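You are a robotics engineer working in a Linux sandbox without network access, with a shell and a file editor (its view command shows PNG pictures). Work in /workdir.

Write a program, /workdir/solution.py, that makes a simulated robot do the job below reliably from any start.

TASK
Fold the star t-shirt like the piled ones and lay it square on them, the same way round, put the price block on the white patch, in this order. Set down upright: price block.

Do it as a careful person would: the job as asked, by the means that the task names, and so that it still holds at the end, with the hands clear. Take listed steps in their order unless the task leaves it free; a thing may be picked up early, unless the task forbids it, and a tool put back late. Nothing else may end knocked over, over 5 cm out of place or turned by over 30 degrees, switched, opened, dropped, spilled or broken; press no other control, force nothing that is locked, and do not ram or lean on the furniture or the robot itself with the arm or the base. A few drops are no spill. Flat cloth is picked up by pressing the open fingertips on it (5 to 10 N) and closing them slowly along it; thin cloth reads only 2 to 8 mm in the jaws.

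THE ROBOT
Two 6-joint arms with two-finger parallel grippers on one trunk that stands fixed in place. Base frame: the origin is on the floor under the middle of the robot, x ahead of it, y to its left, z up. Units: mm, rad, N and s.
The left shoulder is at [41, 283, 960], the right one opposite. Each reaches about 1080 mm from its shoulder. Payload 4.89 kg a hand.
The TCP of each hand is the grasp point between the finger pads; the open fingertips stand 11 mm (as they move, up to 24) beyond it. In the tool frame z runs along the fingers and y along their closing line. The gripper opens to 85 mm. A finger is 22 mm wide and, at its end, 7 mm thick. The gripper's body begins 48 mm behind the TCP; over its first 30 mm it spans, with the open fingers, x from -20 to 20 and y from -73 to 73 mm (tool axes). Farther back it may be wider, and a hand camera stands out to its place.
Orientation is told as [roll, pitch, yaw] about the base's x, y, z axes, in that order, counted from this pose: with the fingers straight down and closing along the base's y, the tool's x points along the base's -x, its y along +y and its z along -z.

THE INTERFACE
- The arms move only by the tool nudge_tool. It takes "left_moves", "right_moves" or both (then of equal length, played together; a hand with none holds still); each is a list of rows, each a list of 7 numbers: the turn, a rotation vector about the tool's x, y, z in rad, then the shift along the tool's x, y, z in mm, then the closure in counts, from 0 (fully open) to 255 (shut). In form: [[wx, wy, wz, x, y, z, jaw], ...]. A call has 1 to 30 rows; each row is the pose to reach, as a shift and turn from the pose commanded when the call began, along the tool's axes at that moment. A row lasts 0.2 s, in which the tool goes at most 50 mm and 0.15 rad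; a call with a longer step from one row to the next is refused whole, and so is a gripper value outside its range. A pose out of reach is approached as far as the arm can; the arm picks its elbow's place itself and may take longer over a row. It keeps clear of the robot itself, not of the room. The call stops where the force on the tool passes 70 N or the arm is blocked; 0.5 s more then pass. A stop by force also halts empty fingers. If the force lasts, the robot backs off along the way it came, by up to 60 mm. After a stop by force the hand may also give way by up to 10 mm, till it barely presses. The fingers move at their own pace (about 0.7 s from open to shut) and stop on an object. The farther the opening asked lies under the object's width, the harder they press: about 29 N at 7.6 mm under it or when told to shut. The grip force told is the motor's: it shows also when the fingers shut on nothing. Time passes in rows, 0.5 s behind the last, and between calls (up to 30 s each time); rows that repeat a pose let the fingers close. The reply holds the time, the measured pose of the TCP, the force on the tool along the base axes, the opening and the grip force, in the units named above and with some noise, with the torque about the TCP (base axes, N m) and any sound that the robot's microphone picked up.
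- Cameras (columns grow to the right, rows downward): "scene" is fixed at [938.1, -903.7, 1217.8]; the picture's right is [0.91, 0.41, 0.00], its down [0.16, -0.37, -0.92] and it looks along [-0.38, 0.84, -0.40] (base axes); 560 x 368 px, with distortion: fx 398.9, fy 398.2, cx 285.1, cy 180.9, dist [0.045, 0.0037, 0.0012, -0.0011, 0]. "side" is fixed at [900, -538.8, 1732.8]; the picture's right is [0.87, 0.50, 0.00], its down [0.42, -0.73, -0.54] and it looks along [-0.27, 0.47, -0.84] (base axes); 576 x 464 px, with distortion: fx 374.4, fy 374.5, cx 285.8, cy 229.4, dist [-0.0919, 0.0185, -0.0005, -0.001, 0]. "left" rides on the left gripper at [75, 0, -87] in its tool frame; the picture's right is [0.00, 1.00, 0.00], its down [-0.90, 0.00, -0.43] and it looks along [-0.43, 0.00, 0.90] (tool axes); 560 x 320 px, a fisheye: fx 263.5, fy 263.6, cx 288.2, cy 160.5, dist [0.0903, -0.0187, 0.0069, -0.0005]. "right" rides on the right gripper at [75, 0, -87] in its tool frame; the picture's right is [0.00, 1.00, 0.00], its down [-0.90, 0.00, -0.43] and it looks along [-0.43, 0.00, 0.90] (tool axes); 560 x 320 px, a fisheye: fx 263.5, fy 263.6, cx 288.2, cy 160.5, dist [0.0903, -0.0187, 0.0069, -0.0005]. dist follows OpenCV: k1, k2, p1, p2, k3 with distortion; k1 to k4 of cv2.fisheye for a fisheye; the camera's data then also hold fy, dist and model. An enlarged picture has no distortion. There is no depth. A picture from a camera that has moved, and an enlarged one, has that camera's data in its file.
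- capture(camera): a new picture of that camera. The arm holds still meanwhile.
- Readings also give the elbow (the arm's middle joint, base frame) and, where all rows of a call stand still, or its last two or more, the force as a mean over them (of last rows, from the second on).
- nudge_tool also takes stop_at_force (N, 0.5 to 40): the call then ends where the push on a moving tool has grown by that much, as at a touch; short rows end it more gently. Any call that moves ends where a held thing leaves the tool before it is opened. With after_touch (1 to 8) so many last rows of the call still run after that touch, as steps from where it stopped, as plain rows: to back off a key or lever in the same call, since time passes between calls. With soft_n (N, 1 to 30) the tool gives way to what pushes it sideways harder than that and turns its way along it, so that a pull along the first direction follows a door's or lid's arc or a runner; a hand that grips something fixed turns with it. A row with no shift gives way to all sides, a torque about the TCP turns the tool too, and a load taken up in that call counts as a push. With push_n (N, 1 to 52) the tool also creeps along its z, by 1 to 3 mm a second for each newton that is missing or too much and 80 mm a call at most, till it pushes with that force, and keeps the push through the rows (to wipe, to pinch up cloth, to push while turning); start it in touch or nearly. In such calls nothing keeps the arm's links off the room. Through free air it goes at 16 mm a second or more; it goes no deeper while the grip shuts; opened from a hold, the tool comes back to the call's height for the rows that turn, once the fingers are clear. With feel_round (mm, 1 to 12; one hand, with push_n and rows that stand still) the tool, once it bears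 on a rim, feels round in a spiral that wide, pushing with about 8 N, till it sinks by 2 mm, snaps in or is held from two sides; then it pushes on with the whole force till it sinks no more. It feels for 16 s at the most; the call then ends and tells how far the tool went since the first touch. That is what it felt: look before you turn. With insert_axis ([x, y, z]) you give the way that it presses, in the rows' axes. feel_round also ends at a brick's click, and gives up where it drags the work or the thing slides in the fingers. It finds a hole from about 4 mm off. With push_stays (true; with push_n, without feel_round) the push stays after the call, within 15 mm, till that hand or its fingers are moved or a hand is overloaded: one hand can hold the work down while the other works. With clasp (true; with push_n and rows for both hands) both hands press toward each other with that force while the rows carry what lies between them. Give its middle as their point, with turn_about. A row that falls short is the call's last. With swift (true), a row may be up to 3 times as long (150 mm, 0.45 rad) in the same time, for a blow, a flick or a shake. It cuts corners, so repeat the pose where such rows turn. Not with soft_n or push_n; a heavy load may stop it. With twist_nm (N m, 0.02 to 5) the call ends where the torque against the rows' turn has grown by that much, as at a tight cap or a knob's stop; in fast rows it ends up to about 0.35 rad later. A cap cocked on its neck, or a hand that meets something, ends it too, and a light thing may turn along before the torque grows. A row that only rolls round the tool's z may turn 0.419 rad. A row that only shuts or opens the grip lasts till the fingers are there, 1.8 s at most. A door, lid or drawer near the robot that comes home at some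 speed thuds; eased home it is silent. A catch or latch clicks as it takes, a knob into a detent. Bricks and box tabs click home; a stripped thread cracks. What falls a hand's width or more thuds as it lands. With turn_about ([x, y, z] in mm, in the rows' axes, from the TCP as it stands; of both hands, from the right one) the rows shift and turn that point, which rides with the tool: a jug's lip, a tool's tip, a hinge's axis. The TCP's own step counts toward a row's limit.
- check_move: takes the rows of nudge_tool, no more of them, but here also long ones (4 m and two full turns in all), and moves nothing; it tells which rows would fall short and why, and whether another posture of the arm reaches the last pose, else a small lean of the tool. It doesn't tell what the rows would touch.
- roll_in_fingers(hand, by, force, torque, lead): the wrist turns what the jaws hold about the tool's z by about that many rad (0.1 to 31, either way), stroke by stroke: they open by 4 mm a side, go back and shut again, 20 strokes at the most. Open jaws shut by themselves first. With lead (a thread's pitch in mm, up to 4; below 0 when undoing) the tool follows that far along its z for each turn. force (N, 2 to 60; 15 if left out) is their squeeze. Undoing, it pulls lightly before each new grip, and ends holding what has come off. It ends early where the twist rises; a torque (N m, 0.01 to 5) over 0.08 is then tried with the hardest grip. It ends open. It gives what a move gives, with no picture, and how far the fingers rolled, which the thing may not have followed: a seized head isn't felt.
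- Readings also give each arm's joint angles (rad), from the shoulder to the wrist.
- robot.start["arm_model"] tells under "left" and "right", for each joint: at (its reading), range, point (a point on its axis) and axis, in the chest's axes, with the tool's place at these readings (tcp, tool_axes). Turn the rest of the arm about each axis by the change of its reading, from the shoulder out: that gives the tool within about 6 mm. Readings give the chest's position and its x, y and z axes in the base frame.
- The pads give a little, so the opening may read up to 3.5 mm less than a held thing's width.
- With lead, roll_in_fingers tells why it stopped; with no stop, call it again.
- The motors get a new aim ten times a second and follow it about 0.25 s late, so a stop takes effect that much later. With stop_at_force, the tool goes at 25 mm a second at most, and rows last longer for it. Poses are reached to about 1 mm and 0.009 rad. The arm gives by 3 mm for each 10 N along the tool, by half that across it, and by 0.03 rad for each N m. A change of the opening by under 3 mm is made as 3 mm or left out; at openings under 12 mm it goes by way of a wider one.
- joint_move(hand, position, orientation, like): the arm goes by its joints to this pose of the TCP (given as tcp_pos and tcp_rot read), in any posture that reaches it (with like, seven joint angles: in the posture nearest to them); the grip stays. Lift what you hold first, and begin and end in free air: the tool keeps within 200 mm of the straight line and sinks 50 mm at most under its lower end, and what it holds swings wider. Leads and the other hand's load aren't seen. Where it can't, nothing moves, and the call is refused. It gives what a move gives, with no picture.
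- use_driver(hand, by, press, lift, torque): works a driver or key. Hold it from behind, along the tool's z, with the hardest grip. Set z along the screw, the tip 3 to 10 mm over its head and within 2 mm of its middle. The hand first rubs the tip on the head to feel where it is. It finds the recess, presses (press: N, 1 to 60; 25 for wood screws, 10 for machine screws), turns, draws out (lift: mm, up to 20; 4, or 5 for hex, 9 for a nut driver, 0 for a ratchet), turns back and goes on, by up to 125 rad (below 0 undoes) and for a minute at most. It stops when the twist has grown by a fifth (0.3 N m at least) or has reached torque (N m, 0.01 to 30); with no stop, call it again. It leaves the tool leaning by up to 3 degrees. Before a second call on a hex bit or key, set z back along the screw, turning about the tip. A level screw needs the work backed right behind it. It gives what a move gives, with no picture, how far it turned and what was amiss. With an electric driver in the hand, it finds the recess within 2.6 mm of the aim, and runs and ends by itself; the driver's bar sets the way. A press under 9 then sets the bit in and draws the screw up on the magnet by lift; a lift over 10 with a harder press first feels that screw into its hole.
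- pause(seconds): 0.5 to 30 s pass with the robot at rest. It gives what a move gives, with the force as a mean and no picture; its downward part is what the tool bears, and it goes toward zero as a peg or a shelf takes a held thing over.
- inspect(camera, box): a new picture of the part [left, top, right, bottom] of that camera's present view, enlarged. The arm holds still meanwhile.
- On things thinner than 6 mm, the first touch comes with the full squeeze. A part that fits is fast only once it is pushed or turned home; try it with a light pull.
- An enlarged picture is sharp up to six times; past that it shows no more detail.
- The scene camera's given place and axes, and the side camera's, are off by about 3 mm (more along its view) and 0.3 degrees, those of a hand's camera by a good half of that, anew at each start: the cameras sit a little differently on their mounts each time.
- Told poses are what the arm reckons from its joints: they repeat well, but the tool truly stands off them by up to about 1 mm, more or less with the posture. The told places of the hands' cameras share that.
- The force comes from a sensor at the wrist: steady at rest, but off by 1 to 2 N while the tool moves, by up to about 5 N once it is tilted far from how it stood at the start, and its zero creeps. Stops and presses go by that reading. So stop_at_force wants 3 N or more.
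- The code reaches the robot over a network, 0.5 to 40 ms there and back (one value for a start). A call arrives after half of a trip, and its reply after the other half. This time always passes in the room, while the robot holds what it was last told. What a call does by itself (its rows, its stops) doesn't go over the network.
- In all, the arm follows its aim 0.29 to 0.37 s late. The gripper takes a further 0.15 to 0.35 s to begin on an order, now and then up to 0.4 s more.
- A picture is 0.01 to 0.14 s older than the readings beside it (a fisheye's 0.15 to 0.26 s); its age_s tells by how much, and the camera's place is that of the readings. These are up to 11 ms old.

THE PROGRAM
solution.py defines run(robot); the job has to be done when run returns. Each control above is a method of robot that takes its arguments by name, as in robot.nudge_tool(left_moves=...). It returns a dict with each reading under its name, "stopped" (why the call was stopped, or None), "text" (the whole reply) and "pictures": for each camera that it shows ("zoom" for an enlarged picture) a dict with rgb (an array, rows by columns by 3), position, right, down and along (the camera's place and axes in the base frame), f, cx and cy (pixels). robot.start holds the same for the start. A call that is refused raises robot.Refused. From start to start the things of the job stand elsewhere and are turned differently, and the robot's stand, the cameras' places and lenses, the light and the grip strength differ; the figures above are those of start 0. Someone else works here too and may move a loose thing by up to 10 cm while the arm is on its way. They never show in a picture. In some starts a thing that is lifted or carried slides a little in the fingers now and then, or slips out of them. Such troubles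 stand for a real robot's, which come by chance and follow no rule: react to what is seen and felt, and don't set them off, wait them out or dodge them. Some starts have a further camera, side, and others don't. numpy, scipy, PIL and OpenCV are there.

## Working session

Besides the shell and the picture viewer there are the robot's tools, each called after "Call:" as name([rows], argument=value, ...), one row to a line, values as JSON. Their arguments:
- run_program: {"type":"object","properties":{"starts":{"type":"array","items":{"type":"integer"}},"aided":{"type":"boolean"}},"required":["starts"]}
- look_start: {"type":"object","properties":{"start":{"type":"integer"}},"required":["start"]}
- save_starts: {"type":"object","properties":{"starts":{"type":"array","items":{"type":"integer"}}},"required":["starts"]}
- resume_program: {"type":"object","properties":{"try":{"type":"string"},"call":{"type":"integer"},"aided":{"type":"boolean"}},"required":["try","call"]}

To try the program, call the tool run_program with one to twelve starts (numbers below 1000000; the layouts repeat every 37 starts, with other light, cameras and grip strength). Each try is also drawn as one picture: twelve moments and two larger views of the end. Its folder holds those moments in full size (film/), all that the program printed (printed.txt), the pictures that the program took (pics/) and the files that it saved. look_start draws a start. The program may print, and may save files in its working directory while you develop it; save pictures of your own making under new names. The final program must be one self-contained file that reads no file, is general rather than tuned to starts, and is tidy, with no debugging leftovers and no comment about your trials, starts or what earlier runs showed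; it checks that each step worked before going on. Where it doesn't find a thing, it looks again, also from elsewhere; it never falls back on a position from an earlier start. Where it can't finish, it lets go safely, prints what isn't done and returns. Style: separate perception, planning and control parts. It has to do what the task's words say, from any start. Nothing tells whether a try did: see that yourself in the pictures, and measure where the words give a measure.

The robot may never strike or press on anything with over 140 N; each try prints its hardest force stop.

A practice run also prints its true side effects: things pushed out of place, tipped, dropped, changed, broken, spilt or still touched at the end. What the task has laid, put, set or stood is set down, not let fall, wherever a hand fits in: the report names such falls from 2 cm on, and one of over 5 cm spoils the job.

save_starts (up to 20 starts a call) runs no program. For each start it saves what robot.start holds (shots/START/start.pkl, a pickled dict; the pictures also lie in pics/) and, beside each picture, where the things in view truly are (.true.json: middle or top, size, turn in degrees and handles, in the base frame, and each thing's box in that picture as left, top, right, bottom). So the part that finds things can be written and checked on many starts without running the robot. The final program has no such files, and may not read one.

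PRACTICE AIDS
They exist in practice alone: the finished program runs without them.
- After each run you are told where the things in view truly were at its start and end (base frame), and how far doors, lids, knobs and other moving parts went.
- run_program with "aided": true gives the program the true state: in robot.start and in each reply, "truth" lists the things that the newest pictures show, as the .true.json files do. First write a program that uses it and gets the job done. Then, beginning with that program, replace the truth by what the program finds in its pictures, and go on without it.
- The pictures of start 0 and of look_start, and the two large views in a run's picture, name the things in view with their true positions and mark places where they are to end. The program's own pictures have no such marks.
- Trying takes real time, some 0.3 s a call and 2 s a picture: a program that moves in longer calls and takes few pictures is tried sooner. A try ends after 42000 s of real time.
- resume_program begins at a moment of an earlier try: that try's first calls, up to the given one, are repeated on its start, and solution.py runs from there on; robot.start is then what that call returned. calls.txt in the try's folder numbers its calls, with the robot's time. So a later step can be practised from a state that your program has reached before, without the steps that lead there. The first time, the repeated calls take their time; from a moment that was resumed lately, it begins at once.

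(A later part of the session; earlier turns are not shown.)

```bash
cd /workdir; ls; ls dev; wc -l dev/f*.py dev/z_dev.py solution.py; cat dev/f1_geom.py
```

```text
__pycache__
dev
pics
runs
shots
solution.py
start0
tmp
a1.py
a2.py
a3.py
a4.py
a5.py
a6.py
a7.py
a8.py
base0.py
build.sh
clear.py
d_dev.py
e1.py
e2.py
e3.py
e4.py
e5.py
edges.json
f1_geom.py
f2_see.py
f3_plan.py
f4_rig.py
f5_job.py
fake.py
fake2.py
fake_sil.py
grid.py
h.py
h2.py
kin0.py
lib.py
p1_geom.py
p2_cam.py
p3_top.py
p4_rig.py
p5_hang.py
p6_things.py
sheet.py
tops.py
util.py
z_dev.py
   155 dev/f1_geom.py
   291 dev/f2_see.py
   279 dev/f3_plan.py
   154 dev/f4_rig.py
   372 dev/f5_job.py
    78 dev/fake.py
    57 dev/fake2.py
    17 dev/fake_sil.py
    81 dev/z_dev.py
  1332 solution.py
  2816 total
"""Folds the star t-shirt onto the pile, then sets the price block on the white patch.

The tub is slid aside to make room. The shirt is passed from hand to hand by its lowest tips till
the hands hold two opposite corners, laid down askew, taken by a shoulder and the hem corner below
it, and spread chest up. It is doubled at the waist, pinched on the line of one side fold, and laid
on the pile in a to-and-fro stroke that turns both sides under. The tub then goes back.

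Lengths are in mm and angles in rad. A bearing is an angle about the vertical, from the base's x.
"""
import cv2
import numpy as np
from scipy import ndimage, optimize
from scipy.spatial.transform import Rotation

HANDS = ("left", "right")
OTHER = {"left": "right", "right": "left"}
SIDE = {"left": 1, "right": -1}
UP = np.array([0.0, 0.0, 1.0])
FINGERS_DOWN = np.diag([-1.0, 1.0, -1.0])
JAW_WIDTH, PAD_HALF_WIDTH = 85.0, 11.0
CAMERA_IN_TOOL, CAMERA_SLANT = np.array([75.0, 0.0, -87.0]), 0.445

# Sizes of the things, along u and v of their frames, and their heights.
PATCH_SIZE, BLOCK_SIZE, TUB_SIZE = np.array([45, 80]), np.array([26, 52]), np.array([217, 267])
BOARD_HALF_WIDTH, BOARD_HEIGHT, BLOCK_HEIGHT, TUB_HEIGHT = 120.0, 8.0, 30.0, 80.0

# The shirt's frame lies midway between the collar's tips, with u towards the collar.
# Half of its outline runs from the middle of the neck round to the middle of the hem.
HALF_OUTLINE = [(-13, 0), (-10, 28), (0, 54), (-15, 73), (-25, 100), (-51, 155), (-68, 185), (-113, 253),
                (-198, 201), (-187, 163), (-440, 159), (-440, 0)]
SHOULDER, ARMPIT, HEM = 4, 9, 11
SHIRT_LENGTH, SHIRT_HALF_WIDTH, STAR_DEPTH, STAR_RADIUS = 440.0, 160.0, 161.0, 57.0


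class Trouble(Exception):
    """A step did not work out."""


# --------------------------------------------------------------------------
# Geometry
# --------------------------------------------------------------------------

def unit(v):
    return np.asarray(v, float) / (np.linalg.norm(v) + 1e-12)


def dist(a, b):
    return float(np.linalg.norm(np.subtract(a, b)))


def turn(vector):
    """Rotation matrix of a rotation vector."""
    return cv2.Rodrigues(np.asarray(vector, float))[0]


def rotvec(matrix):
    return Rotation.from_matrix(matrix).as_rotvec()


def wrap(angle, period=2 * np.pi):
    return (angle + period / 2) % period - period / 2


def bearing(v):
    return float(np.arctan2(v[1], v[0]))


def heading(angle):
    return np.array([np.cos(angle), np.sin(angle), 0.0])


def at_height(p, z):
    return np.array([p[0], p[1], z], float)


def tool_frame(direction, tilt=0.0):
    """Fingers leaning by tilt towards the bearing direction, with the jaws closing level across it."""
    return turn(UP * direction) @ turn([0, -tilt, 0]) @ FINGERS_DOWN


def tip_reach(gap):
    """How far the fingertips stand beyond the TCP at an opening."""
    return 11.0 + 13.0 * (1 - (gap / JAW_WIDTH) ** 1.7)


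class Frame:
    """A level frame: u runs along its bearing, v to the left of that, z up."""

    def __init__(self, origin, angle):
        self.origin, self.angle = np.array(origin, float), float(angle)
        self.u, self.v = heading(angle), heading(angle + np.pi / 2)

    def point(self, u, v, z=0.0):
        return self.origin + u * self.u + v * self.v + z * UP

    def local(self, p):
        d = np.asarray(p, float) - self.origin
        return np.stack([d @ self.u, d @ self.v], -1)

    def at(self, u, v, angle=0.0):
        """The frame with its origin at (u, v) of this one, turned by angle."""
        return Frame(self.point(u, v), self.angle + angle)

    def under(self, p, angle=0.0):
        return self.at(*self.local(p), angle)


class Kinematics:
    """One arm's joints, to tell beforehand whether a pose can be reached."""

    JOINTS = [0, 1, 3, 4, 5, 6]

    def __init__(self, model, chest):
        self.rest = np.array(model["at"])[self.JOINTS]
        self.limits = np.array(model["range"])[self.JOINTS] + [0.08, -0.08]
        self.limits[2, 0] = 0.25  # the elbow stays a little bent
        self.points = np.array(model["point"])[self.JOINTS] + chest
        self.axes = np.array([unit(a) for a in model["axis"]])[self.JOINTS]
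        self.tcp = np.array(model["tcp"]) + chest
        self.tool = Rotation.from_matrix(np.array(model["tool_axes"]).T).as_matrix()
        self.base = self.points[0]

    def forward(self, q):
        rot, shift, points, axes = np.eye(3), np.zeros(3), [], []
        for point, axis, angle in zip(self.points, self.axes, q - self.rest):
            points.append(rot @ point + shift)
            axes.append(rot @ axis)
            step = turn(axis * angle)
            shift = rot @ (point - step @ point) + shift
            rot = rot @ step
        return rot @ self.tcp + shift, rot @ self.tool, np.array(points), np.array(axes)

    def solve(self, p, rot):
        """Joint angles for a pose, or None."""
        q = self.rest.copy()
        for _ in range(40):
            now, now_rot, points, axes = self.forward(q)
            error = np.r_[(p - now) / 300, cv2.Rodrigues(rot @ now_rot.T)[0].ravel()]
            if np.abs(error).max() < 2e-3:
                return q
            jac = np.vstack([np.cross(axes, now - points).T / 300, axes.T])
            step = jac.T @ np.linalg.solve(jac @ jac.T + 1e-3 * np.eye(6), error)
            q = np.clip(q + step * min(1, 0.5 / np.abs(step).max()), *self.limits.T)
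        return None

    def reaches(self, p, rot):
        """Whether a pose can be reached with a little to spare."""
        return self.solve(p + 6 * heading(self.outward(p)), rot) is not None

    def outward(self, p):
        """Bearing from the arm's base to a point."""
        return bearing(p - self.base)

    def radius(self, p):
        return np.linalg.norm((p - self.base)[..., :2], axis=-1)
```

```bash
cd /workdir; cat dev/f2_see.py
```

```text
# --------------------------------------------------------------------------
# Perception
# --------------------------------------------------------------------------

BLUE, DEEP_BLUE = 0.15, 0.22


def project(pic, points):
    """Pixels (column, row) of points in a hand camera's picture, fisheye or enlarged."""
    d = np.asarray(points, float) - pic["position"]
    x, y, z = d @ pic["right"], d @ pic["down"], d @ pic["along"]
    if pic.get("model") == "fisheye":
        r = np.hypot(x, y) + 1e-9
        t = np.minimum(np.arctan2(r, z), 1.5)
        scale = t * np.polyval([*pic["dist"][::-1], 1], t**2) / r
    else:
        scale = 1 / np.maximum(z, 1e-3)
    pixels = np.stack([pic["cx"] + pic["f"] * x * scale, pic["cy"] + pic.get("fy", pic["f"]) * y * scale], -1)
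    return np.clip(pixels, -1e4, 1e4)


def ray(pic, pixel):
    """The direction through a pixel of a fisheye picture."""
    lens = np.array([[pic["f"], 0, pic["cx"]], [0, pic["fy"], pic["cy"]], [0, 0, 1]])
    x, y = cv2.fisheye.undistortPoints(np.array([[pixel]], float), lens, np.array(pic["dist"], float)).ravel()
    return unit(np.array([x, y, 1]) @ [pic["right"], pic["down"], pic["along"]])


def triangulate(pics, directions):
    """Where rays from the pictures' cameras meet, or None if they pass each other."""
    across = [np.eye(3) - np.outer(d, d) for d in directions]
    point = np.linalg.solve(sum(across), sum(m @ pic["position"] for m, pic in zip(across, pics)))
    miss = max(np.linalg.norm(m @ (point - pic["position"])) for m, pic in zip(across, pics))
    return point if miss < 15 else None


def blueness(rgb):
    rgb = cv2.GaussianBlur(rgb.astype(np.float32), (0, 0), 1.0)
    return (rgb[..., 2] - rgb[..., 0]) / (rgb[..., 2] + rgb[..., 0] + 20)


def largest(mask, structure=None):
    """The largest connected part of a mask."""
    labels, count = ndimage.label(mask, structure)
    return labels == np.bincount(labels.ravel())[1:].argmax() + 1 if count else mask


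def resample(line, step=3.0):
    """Evenly spaced points along a line of complex points."""
    run = np.r_[0, np.cumsum(np.abs(np.diff(line)))]
    at = np.arange(0, run[-1], step)
    return np.interp(at, run, line.real) + 1j * np.interp(at, run, line.imag)


def outline(first, last):
    """A stretch of the shirt's outline between two corners; those on its right side count below zero."""
    half = np.array([complex(*p) for p in HALF_OUTLINE])
    return resample(np.r_[half[:0:-1].conj(), half][HEM + first:HEM + last + 1])


class TopView:
    """A picture redrawn to scale at the height z of a frame; rows run along its u, columns along its v."""

    def __init__(self, pic, frame, u_range, v_range, z=0.0, step=1.5):
        self.frame, self.step = frame, step
        self.u, self.v = np.meshgrid(np.arange(*u_range, step), np.arange(*v_range, step), indexing="ij")
        self.points = frame.point(self.u[..., None], self.v[..., None])
        pixels = project(pic, self.points + z * UP).astype(np.float32)
        self.rgb = cv2.remap(pic["rgb"], pixels[..., 0], pixels[..., 1], cv2.INTER_LINEAR)
        self.seen = ((pixels >= 0) & (pixels <= np.array(pic["rgb"].shape[1::-1]) - 1)).all(-1)

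    def sample(self, image, points):
        """An image's values at complex points (u + iv)."""
        cells = [(points.real - self.u[0, 0]) / self.step, (points.imag - self.v[0, 0]) / self.step]
        return ndimage.map_coordinates(image, cells, order=1, mode="nearest")

    def beyond(self, frame, size):
        """How far each cell lies outside a rectangle; below zero inside it."""
        return (np.abs(frame.local(self.points)) - size / 2).max(-1)


class Silhouette:
    """The largest stretch of blue cloth in a top view, or in a part of it."""

    def __init__(self, view, within=True):
        blue = ndimage.binary_opening((blueness(view.rgb) > BLUE) & within, iterations=2)
        self.view, self.mask = view, ndimage.binary_fill_holes(largest(blue))
        self.area = self.mask.sum() * view.step**2
        inner, outer = (ndimage.distance_transform_edt(m) for m in (self.mask, ~self.mask))
        self.depth = ndimage.gaussian_filter(inner - outer, 0.8) * view.step

    def middle(self):
        return self.view.points[self.mask].mean(0)

    def rim(self):
        """The boundary as complex points (u + iv), anticlockwise."""
        if self.area < 2000:
            raise Trouble("no shirt is in view")
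        cells = cv2.findContours(self.mask.astype(np.uint8), cv2.RETR_EXTERNAL, cv2.CHAIN_APPROX_NONE)[0][0][:, 0]
        rim = ndimage.gaussian_filter1d((self.view.u + 1j * self.view.v)[cells[:, 1], cells[:, 0]], 1.5, mode="wrap")
        return resample(rim if np.sum((rim.conj() * np.roll(rim, -1)).imag) > 0 else rim[::-1])

    def rim_in(self, frame):
        rim = self.rim()[:, None]
        return frame.local(self.view.frame.point(rim.real, rim.imag))

    def fit(self, shape):
        """The frame in which a stretch of outline lies best on the rim, and the share of it that does."""
        rim, middle = self.rim(), shape.mean()
        stretches = rim[(np.arange(len(rim))[:, None] + np.arange(len(shape))) % len(rim)]
        centres = stretches.mean(1)

        def gaps(x):
            return self.view.sample(self.depth, x[0] + 1j * x[1] + np.exp(1j * x[2]) * (shape - middle))

        guesses = np.stack([centres.real, centres.imag, np.angle(stretches @ (shape - middle).conj())])
        cost = np.minimum(np.abs(gaps(guesses[..., None])), 15).mean(1)
        lows = np.flatnonzero(cost == ndimage.minimum_filter1d(cost, 9, mode="wrap"))
        best = min((optimize.least_squares(gaps, guesses[:, i], loss="cauchy", f_scale=2.5, x_scale=[1, 1, 0.01])
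                    for i in lows[np.argsort(cost[lows])[:5]]), key=lambda fit: fit.cost)
        u, v, angle = best.x
        origin = u + 1j * v - np.exp(1j * angle) * middle
        return self.view.frame.at(origin.real, origin.imag, angle), np.mean(np.abs(best.fun) < 5)


def find_star(view, about):
    """The shirt's frame as told by the star on its chest, near the bearing about, or None."""
    tint, cells = blueness(view.rgb), view.u + 1j * view.v
    printed = np.clip((DEEP_BLUE - tint) / 0.14, 0, 1)
    on_cloth = ndimage.uniform_filter(printed, int(130 / view.step)) < 0.55
    core = np.where(on_cloth, ndimage.gaussian_filter(tint, 6 / view.step), 1)
    yellow = np.clip(core.min() + 0.2 - tint, 0, None) * (np.abs(cells - cells.flat[core.argmin()]) < 25)
    if core.min() > 0 or not yellow.any():
        return None
    middle = np.average(cells, weights=yellow)
    weight = printed * (np.abs(cells - middle) < STAR_RADIUS - 9)
    five_points = np.sum(weight * (cells - middle)**5) / np.sum(weight * np.abs(cells - middle)**5)
    if abs(five_points) < 0.45:
        return None
    angle = about + wrap(view.frame.angle + np.angle(five_points) / 5 - about, 0.4 * np.pi)
    return view.frame.at(middle.real, middle.imag, angle - view.frame.angle).at(STAR_DEPTH, 0)


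def lowest_tip(pics, top, floor, step=4.0):
    """The lowest tip of the shirt that hangs from top, carved from level pictures; of two, the nearer one."""
    across = np.arange(-180, 181, step)
    heights = np.arange(floor, top[2] - 120, step)
    grid = np.stack(np.meshgrid(top[0] + across, top[1] + across, heights, indexing="ij"), -1)
    cells = np.arange(grid.size // 3)
    for pic in pics:
        blue = blueness(pic["rgb"]) > DEEP_BLUE
        openings = cv2.GaussianBlur(pic["rgb"], (0, 0), 1.0).max(-1) < 35
        cloth = ndimage.binary_dilation(blue, iterations=30, mask=blue | openings)
        swaying = ndimage.maximum_filter1d(cloth, 9, axis=1)
        pixels = project(pic, grid.reshape(-1, 3)[cells])
        cells = cells[ndimage.map_coordinates(swaying, pixels.T[::-1], order=0)]
    solid = np.zeros(grid.shape[:3], bool)
    solid.flat[cells] = True
    body = largest(solid, np.ones((3, 3, 3)))
    if body.sum() * step**3 < 2e4:
        return None
    low = np.flatnonzero(body.any((0, 1)))[0]
    labels, count = ndimage.label(body[..., low:low + 4], np.ones((3, 3, 3)))
    tips = []
    for k in range(1, count + 1):
        part = grid[..., low:low + 4, :][labels == k]
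        z = part[:, 2].min()
        tips.append(at_height(np.average(part, 0, np.exp((z - part[:, 2]) / 2.5)), z))
    return min(tips, key=lambda p: p[2] + 0.1 * dist(p, pics[-1]["position"]))


def against_ring(depth):
    inside, ring = depth > 0, (depth <= 0) & (depth > -9)
    return inside / inside.sum() - ring / ring.sum()


def along_outline(depth):
    line = np.exp(-(depth / 2.5)**2)
    return line / line.sum()


def find_rectangle(view, size, layers, least, rounding=0.0, within=True):
    """The frame of the rectangle that fits a top view best, or None if its score is under least.

    A layer is an image with a function that weighs its cells by their depth in the rectangle."""
    reach = int((np.hypot(*size) / 2 + 10) / view.step)
    span = np.arange(-reach, reach + 1) * view.step

    def scores(angle):
        cells = (span[:, None] + 1j * span) * np.exp(-1j * angle)
        a, b = np.abs(cells.real) - size[0] / 2 + rounding, np.abs(cells.imag) - size[1] / 2 + rounding
        depth = rounding - np.hypot(np.maximum(a, 0), np.maximum(b, 0)) - np.minimum(np.maximum(a, b), 0)
        total = sum(cv2.filter2D(image.astype(np.float32), -1, weigh(depth)) for image, weigh in layers)
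        return total * (view.seen & within)

    angle = 0.0
    for turns in np.linspace(-np.pi / 2, np.pi / 2, 40), np.linspace(-0.06, 0.06, 9):
        angle = max(angle + turns, key=lambda a: scores(a).max())
    score = scores(angle)
    best = score.argmax()
    return view.frame.at(view.u.flat[best], view.v.flat[best], angle) if score.max() > least else None


def find_patch(view):
    """The white patch's frame, or None."""
    white = np.log(view.rgb.min(-1) + 20.0) - np.abs(blueness(view.rgb))
    return find_rectangle(view, PATCH_SIZE, [(white, against_ring)], 0.5)


def find_tub(view):
    """The frame of the tub, whose rim shows as a thin white line, or None."""
    white = np.log(view.rgb.min(-1) + 20.0)
    thin = np.minimum(white - ndimage.grey_opening(white, int(11 / view.step) | 1), 0.2)
    return find_rectangle(view, TUB_SIZE, [(thin, along_outline)], 0.05, 18)


def find_block(view):
    """The frame of the price block, whose top is redder than the table and sharply edged, or None."""
    light = np.log(cv2.GaussianBlur(view.rgb.astype(np.float32), (0, 0), 1.0 / view.step) + 10)
    warmth = light[..., 0] - light[..., 2]
    wood = warmth[view.seen & (warmth > 0.1)]
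    redder = np.clip((warmth - (np.median(wood) if wood.size else 0)) / 0.12, 0, 1)
    slope = np.linalg.norm(np.gradient(light, view.step, axis=(0, 1)), axis=0).max(-1)
    cloth = ndimage.binary_fill_holes(blueness(view.rgb) > BLUE)
    layers = [(redder, against_ring), (np.minimum(slope / 0.03, 1), along_outline)]
    return find_rectangle(view, BLOCK_SIZE, layers, 1.15, 2, ~cloth)


def find_edge(view):
    """The frame whose v axis is the last long straight edge as u grows, where the table begins, or None."""
    change = ndimage.gaussian_filter(np.log(view.rgb + 10.0), (3 / view.step, 6 / view.step, 0), order=(1, 0, 0))
    inside = ndimage.binary_erosion(view.seen, iterations=8, border_value=1)
    sharpness = np.linalg.norm(change, axis=-1) / view.step * inside
    middle, slopes = view.v[0].mean(), np.arange(-0.2, 0.2, 0.005)
    scores = np.array([np.percentile(view.sample(sharpness, view.u + slope * (view.v - middle) + 1j * view.v), 30, 1)
                       for slope in slopes])
    best = scores.max(0)
    peaks = np.flatnonzero((best == ndimage.maximum_filter1d(best, 9)) & (best > max(0.018, 0.35 * best.max())))
    if not peaks.size:
        return None
    return view.frame.at(view.u[peaks[-1], 0], middle, -np.arctan(slopes[scores[:, peaks[-1]].argmax()]))


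def find_board(pics):
    """From two high pictures: the frame that points from the white patch to the star on the pile, and how
    much higher that star lies. None if they don't show both."""
    directions = []
    for pic in pics:
        blue = blueness(pic["rgb"]) > BLUE
        print_on_cloth = largest(ndimage.binary_fill_holes(blue) & ~blue)
        if print_on_cloth.sum() < 50:
            return None
        directions.append(ray(pic, ndimage.center_of_mass(print_on_cloth)[::-1]))
    star = triangulate(pics, directions)
    if star is None:
        return None
    patches = [find_patch(TopView(pic, Frame(star - 40 * UP, 0), (-190, 190), (-190, 190), step=2.0)) for pic in pics]
    if None in patches:
        return None
    patch = triangulate(pics, [unit(p.origin - pic["position"]) for p, pic in zip(patches, pics)])
    return None if patch is None else (Frame(patch, bearing(star - patch)), star[2] - patch[2])


def find_pile(view):
    """The pile's frame and size, and the frame of its top shirt, or None."""
    shirt = find_star(view, view.frame.angle)
    if shirt is None:
        return None
    rim = Silhouette(view).rim_in(shirt)
    return shirt.at(*(rim.max(0) + rim.min(0)) / 2), np.ptp(rim, axis=0), shirt


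def find_waist_fold(rim):
    """From the doubled shirt's rim in its own frame: slope and u of the fold, or None if it is not evenly doubled."""
    edge = rim[(rim[:, 0] < -185) & (np.abs(rim[:, 1]) < 110)]
    if len(edge) < 50 or rim[np.abs(rim[:, 1]) < 100, 0].max() > 25:
        return None
    slope, waist = np.polyfit(edge[:, 1], edge[:, 0], 1)
    return (slope, waist) if abs(slope) < 0.15 and abs(waist + SHIRT_LENGTH / 2) < 25 else None


def misfit(view, site):
    """By how much the top shirt sticks out past the pile or lies off the place of the one below it."""
    shirt = find_star(view, site.pile.angle)
    if shirt is None:
        return np.inf
    overhang = (np.abs(Silhouette(view).rim_in(site.pile)) - site.pile_size / 2).max()
    offsets = [site.pile_shirt.local(shirt.point(u, 0)) - [u, 0] for u in (0, -site.pile_size[0])]
    return max(overhang, np.abs(offsets).max())
```

```bash
cd /workdir; cat dev/f3_plan.py
```

```text
# --------------------------------------------------------------------------
# Planning. A waypoint is (TCP, orientation, opening); what it leaves out or gives as None is kept.
# A grip is (fingertips, orientation), and an arm leans outwards from it as far as its reach needs.
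# --------------------------------------------------------------------------

HANG_HEIGHT = 580.0
SIDE_FOLD = -95.0
FULL_REACH = 1078.0
SIDE_LEANS = [{"left": left, "right": right} for left, right in ((0, 0), (0.3, 0.2), (0.55, 0.35), (0.8, 0.5))]

# Where the hands take the two ends of the pinched side fold over the pile, as (v, z): out to the left
# while the loose side settles, then back to the right.
STROKE = {"left": [(5, 335), (174, 168), (60, 110), (-20, 55), (-88, 24)],
          "right": [(-25, 335), (144, 168), (60, 110), (-20, 55), (-72, 24)]}


class Site:
    """What stands where, as last seen."""

    def __init__(self):
        self.table = None  # on the near edge, abreast of the patch, with u onto the table
        self.table_end = None  # v of the table's left end
        self.patch = self.tub = self.tub_home = None
        self.pile = self.pile_size = self.pile_shirt = None  # at the height of the pile's top

    def tub_aside(self):
        """Where the tub is out of the way and still stands safely."""
        return self.table.at(np.clip(self.table.local(self.tub_home.origin)[0], 190, 260), self.table_end - 72)

    def on_support(self, block):
        """The block's frame at the height of what it stands on."""
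        u, v = self.patch.local(block.origin)
        support = self.patch if u > -PATCH_SIZE[0] and abs(v) < BOARD_HALF_WIDTH else self.table
        return support.under(block.origin, block.angle - support.angle)

    def on_patch(self, block):
        corners = [block.point(a * BLOCK_SIZE[0] / 2, b * BLOCK_SIZE[1] / 2) for a in (-1, 1) for b in (-1, 1)]
        return (np.abs(self.patch.local(corners)) < PATCH_SIZE / 2 + 1).all()


def lean(arm, tip, rot, least=0.0, gap=0.0):
    """The waypoint for a grip."""
    axis = np.cross(heading(arm.outward(tip)), UP)
    for tilt in np.arange(least, 1.45, 0.05):
        leaning = turn(axis * tilt) @ rot
        if arm.reaches(tip - leaning[:, 2] * tip_reach(gap), leaning):
            return tip - leaning[:, 2] * tip_reach(gap), leaning, gap
    raise Trouble("a place is out of reach")


def least_tilt(arm, tip, direction, start=0.0):
    """The least tilt along a bearing, from start on, at which the fingers reach a point from above; or None."""
    outwards = np.sign(np.cos(arm.outward(tip) - direction))
    for tilt in start + outwards * np.arange(0, 1.0, 0.05):
        rot = tool_frame(direction, tilt)
        if all(arm.reaches(tip + UP * z - rot[:, 2] * 22, rot) for z in (0, 60)):
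            return tilt
    return None


def view_from_above(arm, points, direction):
    """The waypoint from which the hand's camera sees the points, as steeply as the reach allows."""
    ahead, aside = heading(direction), heading(direction + np.pi / 2)
    for slope in np.arange(1.5, 0.5, -0.08):
        for distance in range(300, 700, 20):
            camera = points.mean(0) - distance * (ahead * np.cos(slope) - UP * np.sin(slope))
            angles = np.arctan2((points - camera) @ ahead, camera[2] - points[:, 2])
            if np.ptp(angles) < 0.68 and np.abs((points - camera) @ aside).max() < distance:
                break
        rot = tool_frame(direction, angles.max() - 0.1 - CAMERA_SLANT)
        if arm.reaches(camera - rot @ CAMERA_IN_TOOL + 8 * UP, rot):
            return camera - rot @ CAMERA_IN_TOOL, rot, JAW_WIDTH
    raise Trouble("a view is out of reach")


def view_from_beside(point, direction):
    """The waypoint from which the hand's camera looks level at a point."""
    rot = tool_frame(direction, np.pi / 2 - CAMERA_SLANT)
    return point - 300 * heading(direction) - rot @ CAMERA_IN_TOOL, rot, JAW_WIDTH


def parking(arms, table, hand):
    tip = table.point(0, 640 if hand == "left" else -20, 230)
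    return lean(arms[hand], tip, tool_frame(table.angle), gap=JAW_WIDTH)


def hanging_place(arms, table):
    """The frame on the table over which both arms can best get at a hanging shirt."""
    def cost(place):
        radii = [arm.radius(place.origin) for arm in arms.values()]
        return dist(place.origin, table.point(170, 300)) + 5 * (max(690 - min(radii), 0) + max(max(radii) - 950, 0))

    return min((table.at(u, v) for u in range(130, 420, 10) for v in range(0, 400, 10)), key=cost)


def abreast(frame, u, z, width, rots=None):
    """Grips on both sides of a frame's u axis."""
    return {h: (frame.point(u, SIDE[h] * width / 2, z), rots[h] if rots else tool_frame(frame.angle)) for h in HANDS}


def way_through(arms, steps):
    """Both hands' waypoints for steps of (grips, least lean)."""
    return {h: [lean(arms[h], *grips[h], least) for grips, least in steps] for h in HANDS}


def in_reach(arms, grips):
    if any(arms[h].radius(tip) > 1065 for h, (tip, _) in grips.items()):
        return False
    try:
        return bool(way_through(arms, [(grips, 0.6)]))
    except Trouble:
        return False


def ways_apart(arms, table, choices):
    """Ways for hands that work close together, for choices of (steps of grips, how far each hand leans to its side)."""
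    for steps, leans in choices:
        if any(arms[h].radius(grips[h][0]) > FULL_REACH for grips in steps for h in HANDS):
            continue
        rolls = {h: turn(table.u * -SIDE[h] * leans[h]) for h in HANDS}
        try:
            yield {h: [lean(arms[h], grips[h][0], rolls[h] @ grips[h][1]) for grips in steps] for h in HANDS}
        except Trouble:
            continue


def askew_lay(arms, table, place, width):
    """Two ways that draw the shirt, held by opposite corners, over the table's edge and onto the table."""
    frames = [(u - 100 * angle, table.at(u, 375, -angle)) for u in range(310, 200, -10) for angle in np.arange(0, 0.4, 0.05)]
    for _, frame in sorted(frames, key=lambda item: -item[0]):
        if in_reach(arms, abreast(frame, 0, 25, width)):
            level = abreast(table.at(table.local(place.origin)[0], 355), 0, 390, width - 50)
            return (way_through(arms, [(level, 0.8), (abreast(frame, -335, 355, width - 30), 0.4)]),
                    way_through(arms, [(abreast(frame, u, z, width), least)
                                       for u, z, least in ((-325, 290, 0.3), (-85, 70, 0.2), (0, 25, 0.2))]))
    raise Trouble("the table is out of reach")


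def flat_lay(arms, table, grips):
    """Two ways that lift the shirt by one side and draw it out flat towards the table's edge."""
    rots = {"left": tool_frame(table.angle), "right": tool_frame(table.angle + np.pi / 2)}
    lane, width, held = table.at(0, 395), 368, dist(grips["left"][0], grips["right"][0]) - 4
    far = next((u for u in range(380, 200, -10) if in_reach(arms, abreast(lane, u, 380, width + 12, rots))), 200)
    raised = {h: (at_height(tip, table.origin[2] + 150), rot) for h, (tip, rot) in grips.items()}
    return (way_through(arms, [(raised, 0.2), (abreast(lane, far - 60, 400, held, rots), 0.5),
                               (abreast(lane, far, 400, width, rots), 0.6)]),
            way_through(arms, [(abreast(lane, u, z, width, rots), least)
                               for u, z, least in ((far, 370, 0.6), (100, 70, 0.4), (20, 22, 0.2))]))


class Pinch:
    """Fingers that close on cloth at a point, from an opening span, across the bearing direction.

    The finger to the right of that bearing runs lower by drop. The hand tilts along the bearing by tilt at
    least, and further the way of the sign of apart where the other hand is in its way."""

    def __init__(self, point, direction, span, drop=0.0, tilt=0.0, apart=0):
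        self.point, self.direction, self.span, self.drop = point, direction, span, drop
        self.least, self.tilt, self.apart = tilt, tilt, apart

    def settle(self, arm, more=0.0):
        """Chooses the tilt; returns whether the point can be reached."""
        self.tilt = least_tilt(arm, self.point, self.direction, self.least + more * self.apart)
        return self.tilt is not None

    def waypoint(self, lift=0.0, share=1.0):
        gap = self.span * share
        rot = turn(heading(self.direction) * self.drop / (max(gap, 14) + 7)) @ tool_frame(self.direction, self.tilt)
        lift += 0.8 * PAD_HALF_WIDTH * abs(rot[2, 0])
        return self.point + UP * lift - rot[:, 2] * tip_reach(gap), rot, gap


def waist_pinches(table, shirt, rim):
    """Where to take the spread shirt at both ends of the line that halves it."""
    waist = -213
    across = rim[np.abs(rim[:, 0] - waist) < 10, 1]
    hem = rim[np.abs(rim[:, 1]) < 60, 0].min()
    if abs(hem + SHIRT_LENGTH) > 45 or across.max() < SHIRT_HALF_WIDTH - 30 or across.min() > SIDE_FOLD - 10:
        raise Trouble("the shirt does not lie flat")
    near = max(across.min(), -SHIRT_HALF_WIDTH) + 16
    near += max(16 - table.local(shirt.point(waist, near))[0], 0)
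    far = min(across.max(), SHIRT_HALF_WIDTH) - 17
    direction = shirt.angle + np.pi / 2
    return {"left": Pinch(shirt.point(waist, far, 3), direction, 32),
            "right": Pinch(shirt.point(waist, near, 3), direction, 32, apart=1)}


def side_pinches(shirt, waist):
    """Where to take the doubled shirt at both ends of its right side fold; its waist fold lies at u = waist there."""
    return {"left": Pinch(shirt.point(waist + 20, SIDE_FOLD, 5), shirt.angle, 34, tilt=0.3, apart=1),
            "right": Pinch(shirt.point(-26, SIDE_FOLD, 5), shirt.angle + 0.55, 42, drop=2.5, apart=-1)}


def half_lay(arms, table, shirt, pinches):
    """Ways that lift the shirt at its waist and lay it down doubled, chest up, where it can be pinched again."""
    ends = {h: shirt.local(pinch.point) for h, pinch in pinches.items()}
    middle, width = (ends["left"] + ends["right"]) / 2, dist(ends["left"], ends["right"]) + 6
    start = shirt.at(*middle)

    def grips(frame, u, z, tilted=0.0):
        return abreast(frame, u, z, width, {h: tool_frame(frame.angle + np.pi / 2, pinches[h].tilt * tilted) for h in HANDS})

    def choices():
        options = [(v, angle, leans) for v in (440, 410, 480, 520, 560) for angle in (0, 0.15, 0.3, 0.45) for leans in SIDE_LEANS]
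        for v, angle, leans in sorted(options, key=lambda o: abs(o[0] - 440) / 150 + 2 * o[1] + o[2]["left"]):
            fold = table.at(178, v, angle - np.pi / 2)
            next_pinches = side_pinches(fold.at(SHIRT_LENGTH / 2, 15), -SHIRT_LENGTH / 2)
            if all(pinch.settle(arms[h]) for h, pinch in next_pinches.items()):
                goal = fold.at(0, middle[1])
                yield [grips(start, 0, 60, 1.0), grips(start, 60, 250, 0.5), grips(goal, 260, 255),
                       grips(goal, 245, 215), grips(goal, 85, 60), grips(goal, 0, 20)], leans

    return ways_apart(arms, table, choices())


def pile_lay(arms, site, shirt, pinches, waist):
    """Choices of ways that lift the doubled shirt by its side fold, and of ways that carry it to the pile and lay it
    there; and the fingertips' place at which the right hand ends, alone if the left one can't follow that far."""
    left, right = pinches["left"], pinches["right"]
    half = (dist(left.point, right.point) + 5) / 2
    start = shirt.under((left.point + right.point) / 2)
    goal = site.pile.at(shirt.local(start.origin)[0] - waist / 2 + 3, 0)
    twist, high = right.direction - shirt.angle, goal.origin[2] - start.origin[2] + 365

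    stroke = np.array([STROKE[h] for h in HANDS], float).swapaxes(0, 1)
    end = goal.point(half, *stroke[-1, 1])
    while arms["left"].radius(goal.point(-half, *stroke[-1, 0])) > FULL_REACH and len(stroke) > 3:
        stroke[-1] += 0.1 * (stroke[-2] - stroke[-1])
        if dist(stroke[-1], stroke[-2]) < 15:
            stroke = stroke[:-1]

    def grips(frame, spots, share=0.0, back=0.0):
        """Both ends at their (v, z), with the hands that share of the way from their first tilts to their last."""
        return {"left": (frame.point(-half, *spots[0]), tool_frame(frame.angle, left.tilt * (1 - share) + back * share)),
                "right": (frame.point(half, *spots[1]),
                          tool_frame(frame.angle + twist * (1 - 0.7 * share), right.tilt * (1 - share)))}

    def carry(back):
        first, last, swing = start.point(0, 110), goal.point(0, stroke[0, 1, 0]), wrap(goal.angle - start.angle)
        steps = [grips(start.under(first + s * (last - first), s * swing), [(0, high)] * 2, s, back) for s in np.arange(1, 7) / 6]
        return steps + [grips(goal, spots, 1.0, back) for spots in stroke]

    rise = [grips(start, [spot] * 2) for spot in ((0, 90), (70, 220), (110, high - 30))]
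    back = min(least_tilt(arms["left"], goal.point(-half, stroke[-1, 0, 0]), goal.angle, 0.3) or 0.7, 0.7)
    choices = (back, 0, 0.3), (0.3, 0.2, 0.3), (0.15, 0.35, 0.3), (0, 0.55, 0.4), (0, 0.8, 0.5)
    return (ways_apart(arms, site.table, ((rise, leans) for leans in SIDE_LEANS)),
            ways_apart(arms, site.table, ((carry(tilt), dict(zip(HANDS, leans))) for tilt, *leans in choices)), end)


def wall_grips(arm, tubs):
    """The poses in which the fingers straddle the right wall of the tub, for its places."""
    walls = [tub.point(0, -TUB_SIZE[1] / 2, TUB_HEIGHT - 8) for tub in tubs]
    tilts = [least_tilt(arm, wall - 22 * UP, tub.angle) for wall, tub in zip(walls, tubs)]
    if None in tilts:
        raise Trouble("the tub is out of reach")
    return [(wall, tool_frame(tub.angle, max(tilts) + 0.1)) for wall, tub in zip(walls, tubs)]


def pick_up_pinch(arms, site, shirt, near):
    """The hand and the pinch that take a lying shirt well inside its silhouette, as near to a point as can be."""
    view = shirt.view
    free = (shirt.depth > 15) & (view.u > 25) & (np.abs(view.beyond(site.tub, TUB_SIZE)) > 50)
    for hand in HANDS:
        points = view.points[free & (arms[hand].radius(view.points) < 1030)]
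        if len(points):
            point = points[np.linalg.norm(points - near, axis=1).argmin()]
            return hand, Pinch(point + 12 * UP, arms[hand].outward(point), 40)
    raise Trouble("the shirt lies where no hand can take it")


def block_grip(arm, block, near):
    """The pose in which the fingers take the block across its width, with the hand's bearing near that one."""
    direction = near + wrap(block.angle + np.pi / 2 - near, np.pi)
    p, rot = block.point(0, 0, BLOCK_HEIGHT - 3), tool_frame(direction)
    if not arm.reaches(p, rot):
        raise Trouble("the price block is out of reach")
    return p, rot
```

```bash
cd /workdir; cat dev/f4_rig.py
```

```text
# --------------------------------------------------------------------------
# Control
# --------------------------------------------------------------------------

class Rig:
    """The two arms and their cameras."""

    def __init__(self, robot):
        self.robot, self.state = robot, robot.start
        chest = np.array(robot.start["chest position"], float)
        self.arms = {h: Kinematics(robot.start["arm_model"][h], chest) for h in HANDS}
        self.aim = {h: self.measured(h) for h in HANDS}
        self.opening = {h: min(self.gap(h), JAW_WIDTH) for h in HANDS}

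    def measured(self, hand):
        rot = Rotation.from_euler("xyz", self.state[hand + "_tcp_rot"]).as_matrix()
        return np.array(self.state[hand + "_tcp_pos"], float), rot @ FINGERS_DOWN

    def tip(self, hand):
        p, rot = self.aim[hand]
        return p + rot[:, 2] * tip_reach(self.opening[hand])

    def gap(self, hand):
        return self.state[hand + "_finger_gap"]

    def holds(self, hand):
        return self.opening[hand] < 1 and self.gap(hand) > 0.8

    def _call(self, control, **arguments):
        try:
            reply = getattr(self.robot, control)(**arguments)
        except self.robot.Refused as refusal:
            raise Trouble(f"the robot refused a call: {refusal}") from refusal
        if "left_tcp_pos" in reply:
            self.state = reply
        return reply

    def _rows(self, paths):
        moves = {}
        for hand, path in paths.items():
            origin, axes = self.aim[hand]
            moves[hand + "_moves"] = [[*map(float, rotvec(axes.T @ rot)), *map(float, axes.T @ (p - origin)),
                                       int(round(255 * (1 - gap / JAW_WIDTH)))] for p, rot, gap in path]
        return moves

    def route(self, ways, speed=240.0, rest=0):
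        """One pose a row through the waypoints of one or both hands, which pass them together."""
        now = {h: (*self.aim[h], self.opening[h]) for h in ways}
        paths = {h: [] for h in ways}
        for k in range(max(map(len, ways.values()))):
            ahead = {}
            for hand, way in ways.items():
                goal = (*way[min(k, len(way) - 1)], None, None)
                ahead[hand] = tuple(old if new is None else new for old, new in zip(now[hand], goal))
            spins = {h: rotvec(now[h][1].T @ ahead[h][1]) for h in ways}
            count = int(np.ceil(max(max(dist(now[h][0], ahead[h][0]) / (0.2 * speed),
                                        np.linalg.norm(spins[h]) / 0.145, 1) for h in ways)))
            for hand in ways:
                (p, rot, gap), (q, _, new_gap) = now[hand], ahead[hand]
                for s in np.arange(1, count + 1) / count:
                    paths[hand].append((p + s * (q - p), rot @ turn(s * spins[hand]), gap + s * (new_gap - gap)))
                now[hand] = paths[hand][-1]
        return {h: path + path[-1:] * rest for h, path in paths.items()}

    def play(self, paths, **options):
        """Runs the rows. With stop_at_force, returns whether a touch ended them."""
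        for first in range(0, max(map(len, paths.values())), 30):
            parts = {h: path[first:first + 30] for h, path in paths.items()}
            stopped = self._call("nudge_tool", **self._rows(parts), **options)["stopped"]
            short = False
            for hand, part in parts.items():
                p, rot, gap = part[-1]
                off = dist(self.measured(hand)[0], p) > 12
                self.aim[hand] = self.measured(hand) if stopped or off or options else (p, rot)
                self.opening[hand] = min(self.gap(hand), JAW_WIDTH) if stopped and self.gap(hand) > 30 else gap
                short |= off and not options
            if stopped and "stop_at_force" in options:
                return True
            if stopped or short:
                raise Trouble(f"a move ended early: {stopped or 'a pose is out of reach'}")
        return False

    def move(self, ways, speed=240.0, rest=0, **options):
        return self.play(self.route(ways, speed, rest), **options)

    def carry(self, ways, speed=200.0, rest=0):
        """A move with something in each moving hand, which has to be there still at its end."""
        self.move(ways, speed, rest)
        if not all(map(self.holds, ways)):
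            raise Trouble("the load slipped out of a hand")

    def is_clear(self, ways):
        """Whether the arms can go these ways without getting in each other's."""
        paths = self.route(ways)
        count = max(map(len, paths.values()))
        picks = np.linspace(count - 1, 0, min(count, 30)).round().astype(int)[::-1]
        rows = self._rows({h: [path[k] for k in picks] for h, path in paths.items()})
        return "short" not in self._call("check_move", **rows)["text"]

    def first_clear(self, choices):
        for ways in choices:
            if self.is_clear(ways):
                return ways
        raise Trouble("the arms find no clear way")

    def feel_height(self, hand, point):
        """The height of the surface a little below a point."""
        p, rot, gap = lean(self.arms[hand], point, tool_frame(self.arms[hand].outward(point)), gap=30.0)
        self.move({hand: [(p + 80 * UP, rot, gap), (p,)]})
        self.move({hand: [(p,)]}, rest=3, push_n=5)
        height = self.tip(hand)[2] - PAD_HALF_WIDTH * abs(rot[2, 0])
        pressed = self.state[hand + "_wrist_force"][2] > 2
        self.move({hand: [(p + 80 * UP,)]})
        if not pressed:
            raise Trouble("the table is not to be felt")
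        return height

    def pinch(self, pinches):
        """Presses the open fingertips on cloth and closes them along it. Returns whether each hand holds some."""
        for more in (0, 0.25, 0.5, 0.7, 0.9):
            if not all(pinch.settle(self.arms[h], more) for h, pinch in pinches.items()):
                raise Trouble("the cloth is out of reach")
            if self.is_clear({h: [pinch.waypoint(70), pinch.waypoint()] for h, pinch in pinches.items()}):
                break
        self.move({h: [pinch.waypoint(70)] for h, pinch in pinches.items()})
        self.move({h: [pinch.waypoint(13), pinch.waypoint()] for h, pinch in pinches.items()})
        paths = {}
        for hand, pinch in pinches.items():
            closing = [pinch.waypoint(share=share) for share in (1, 1, 0.8, 0.6, 0.42, 0, 0, 0, 0)]
            paths[hand] = [(self.aim[hand][0] + p - closing[0][0], rot, gap) for p, rot, gap in closing]
        self.play(paths, push_n=7)
        return all(map(self.holds, pinches))

    def let_go(self, hands, gap):
        """Opens the hands, draws them back along their fingers and raises them."""
        ways = {}
        for hand in hands:
            p, rot = self.aim[hand]
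            above = lean(self.arms[hand], p - rot[:, 2] * 11 + UP * 100, rot, gap=gap)
            ways[hand] = [(p + UP * 0.5, None, gap), (p,), (p + UP * 0.5,), (p - rot[:, 2] * 35,), above]
        self.move(ways, speed=150)

    def capture(self, hand):
        return self._call("capture", camera=hand)["pictures"][hand]

    def enlarge(self, hand, points):
        """An enlarged picture of the part of the hand camera's view that holds these points."""
        whole = self.capture(hand)
        pixels, size = project(whole, points), np.array(whole["rgb"].shape[1::-1])
        low = np.clip(pixels.min(0) - 25, 0, size - 30)
        high = np.clip(pixels.max(0) + 25, low + 30, size)
        return self._call("inspect", camera=hand, box=[int(x) for x in (*low, *high)])["pictures"]["zoom"]
```

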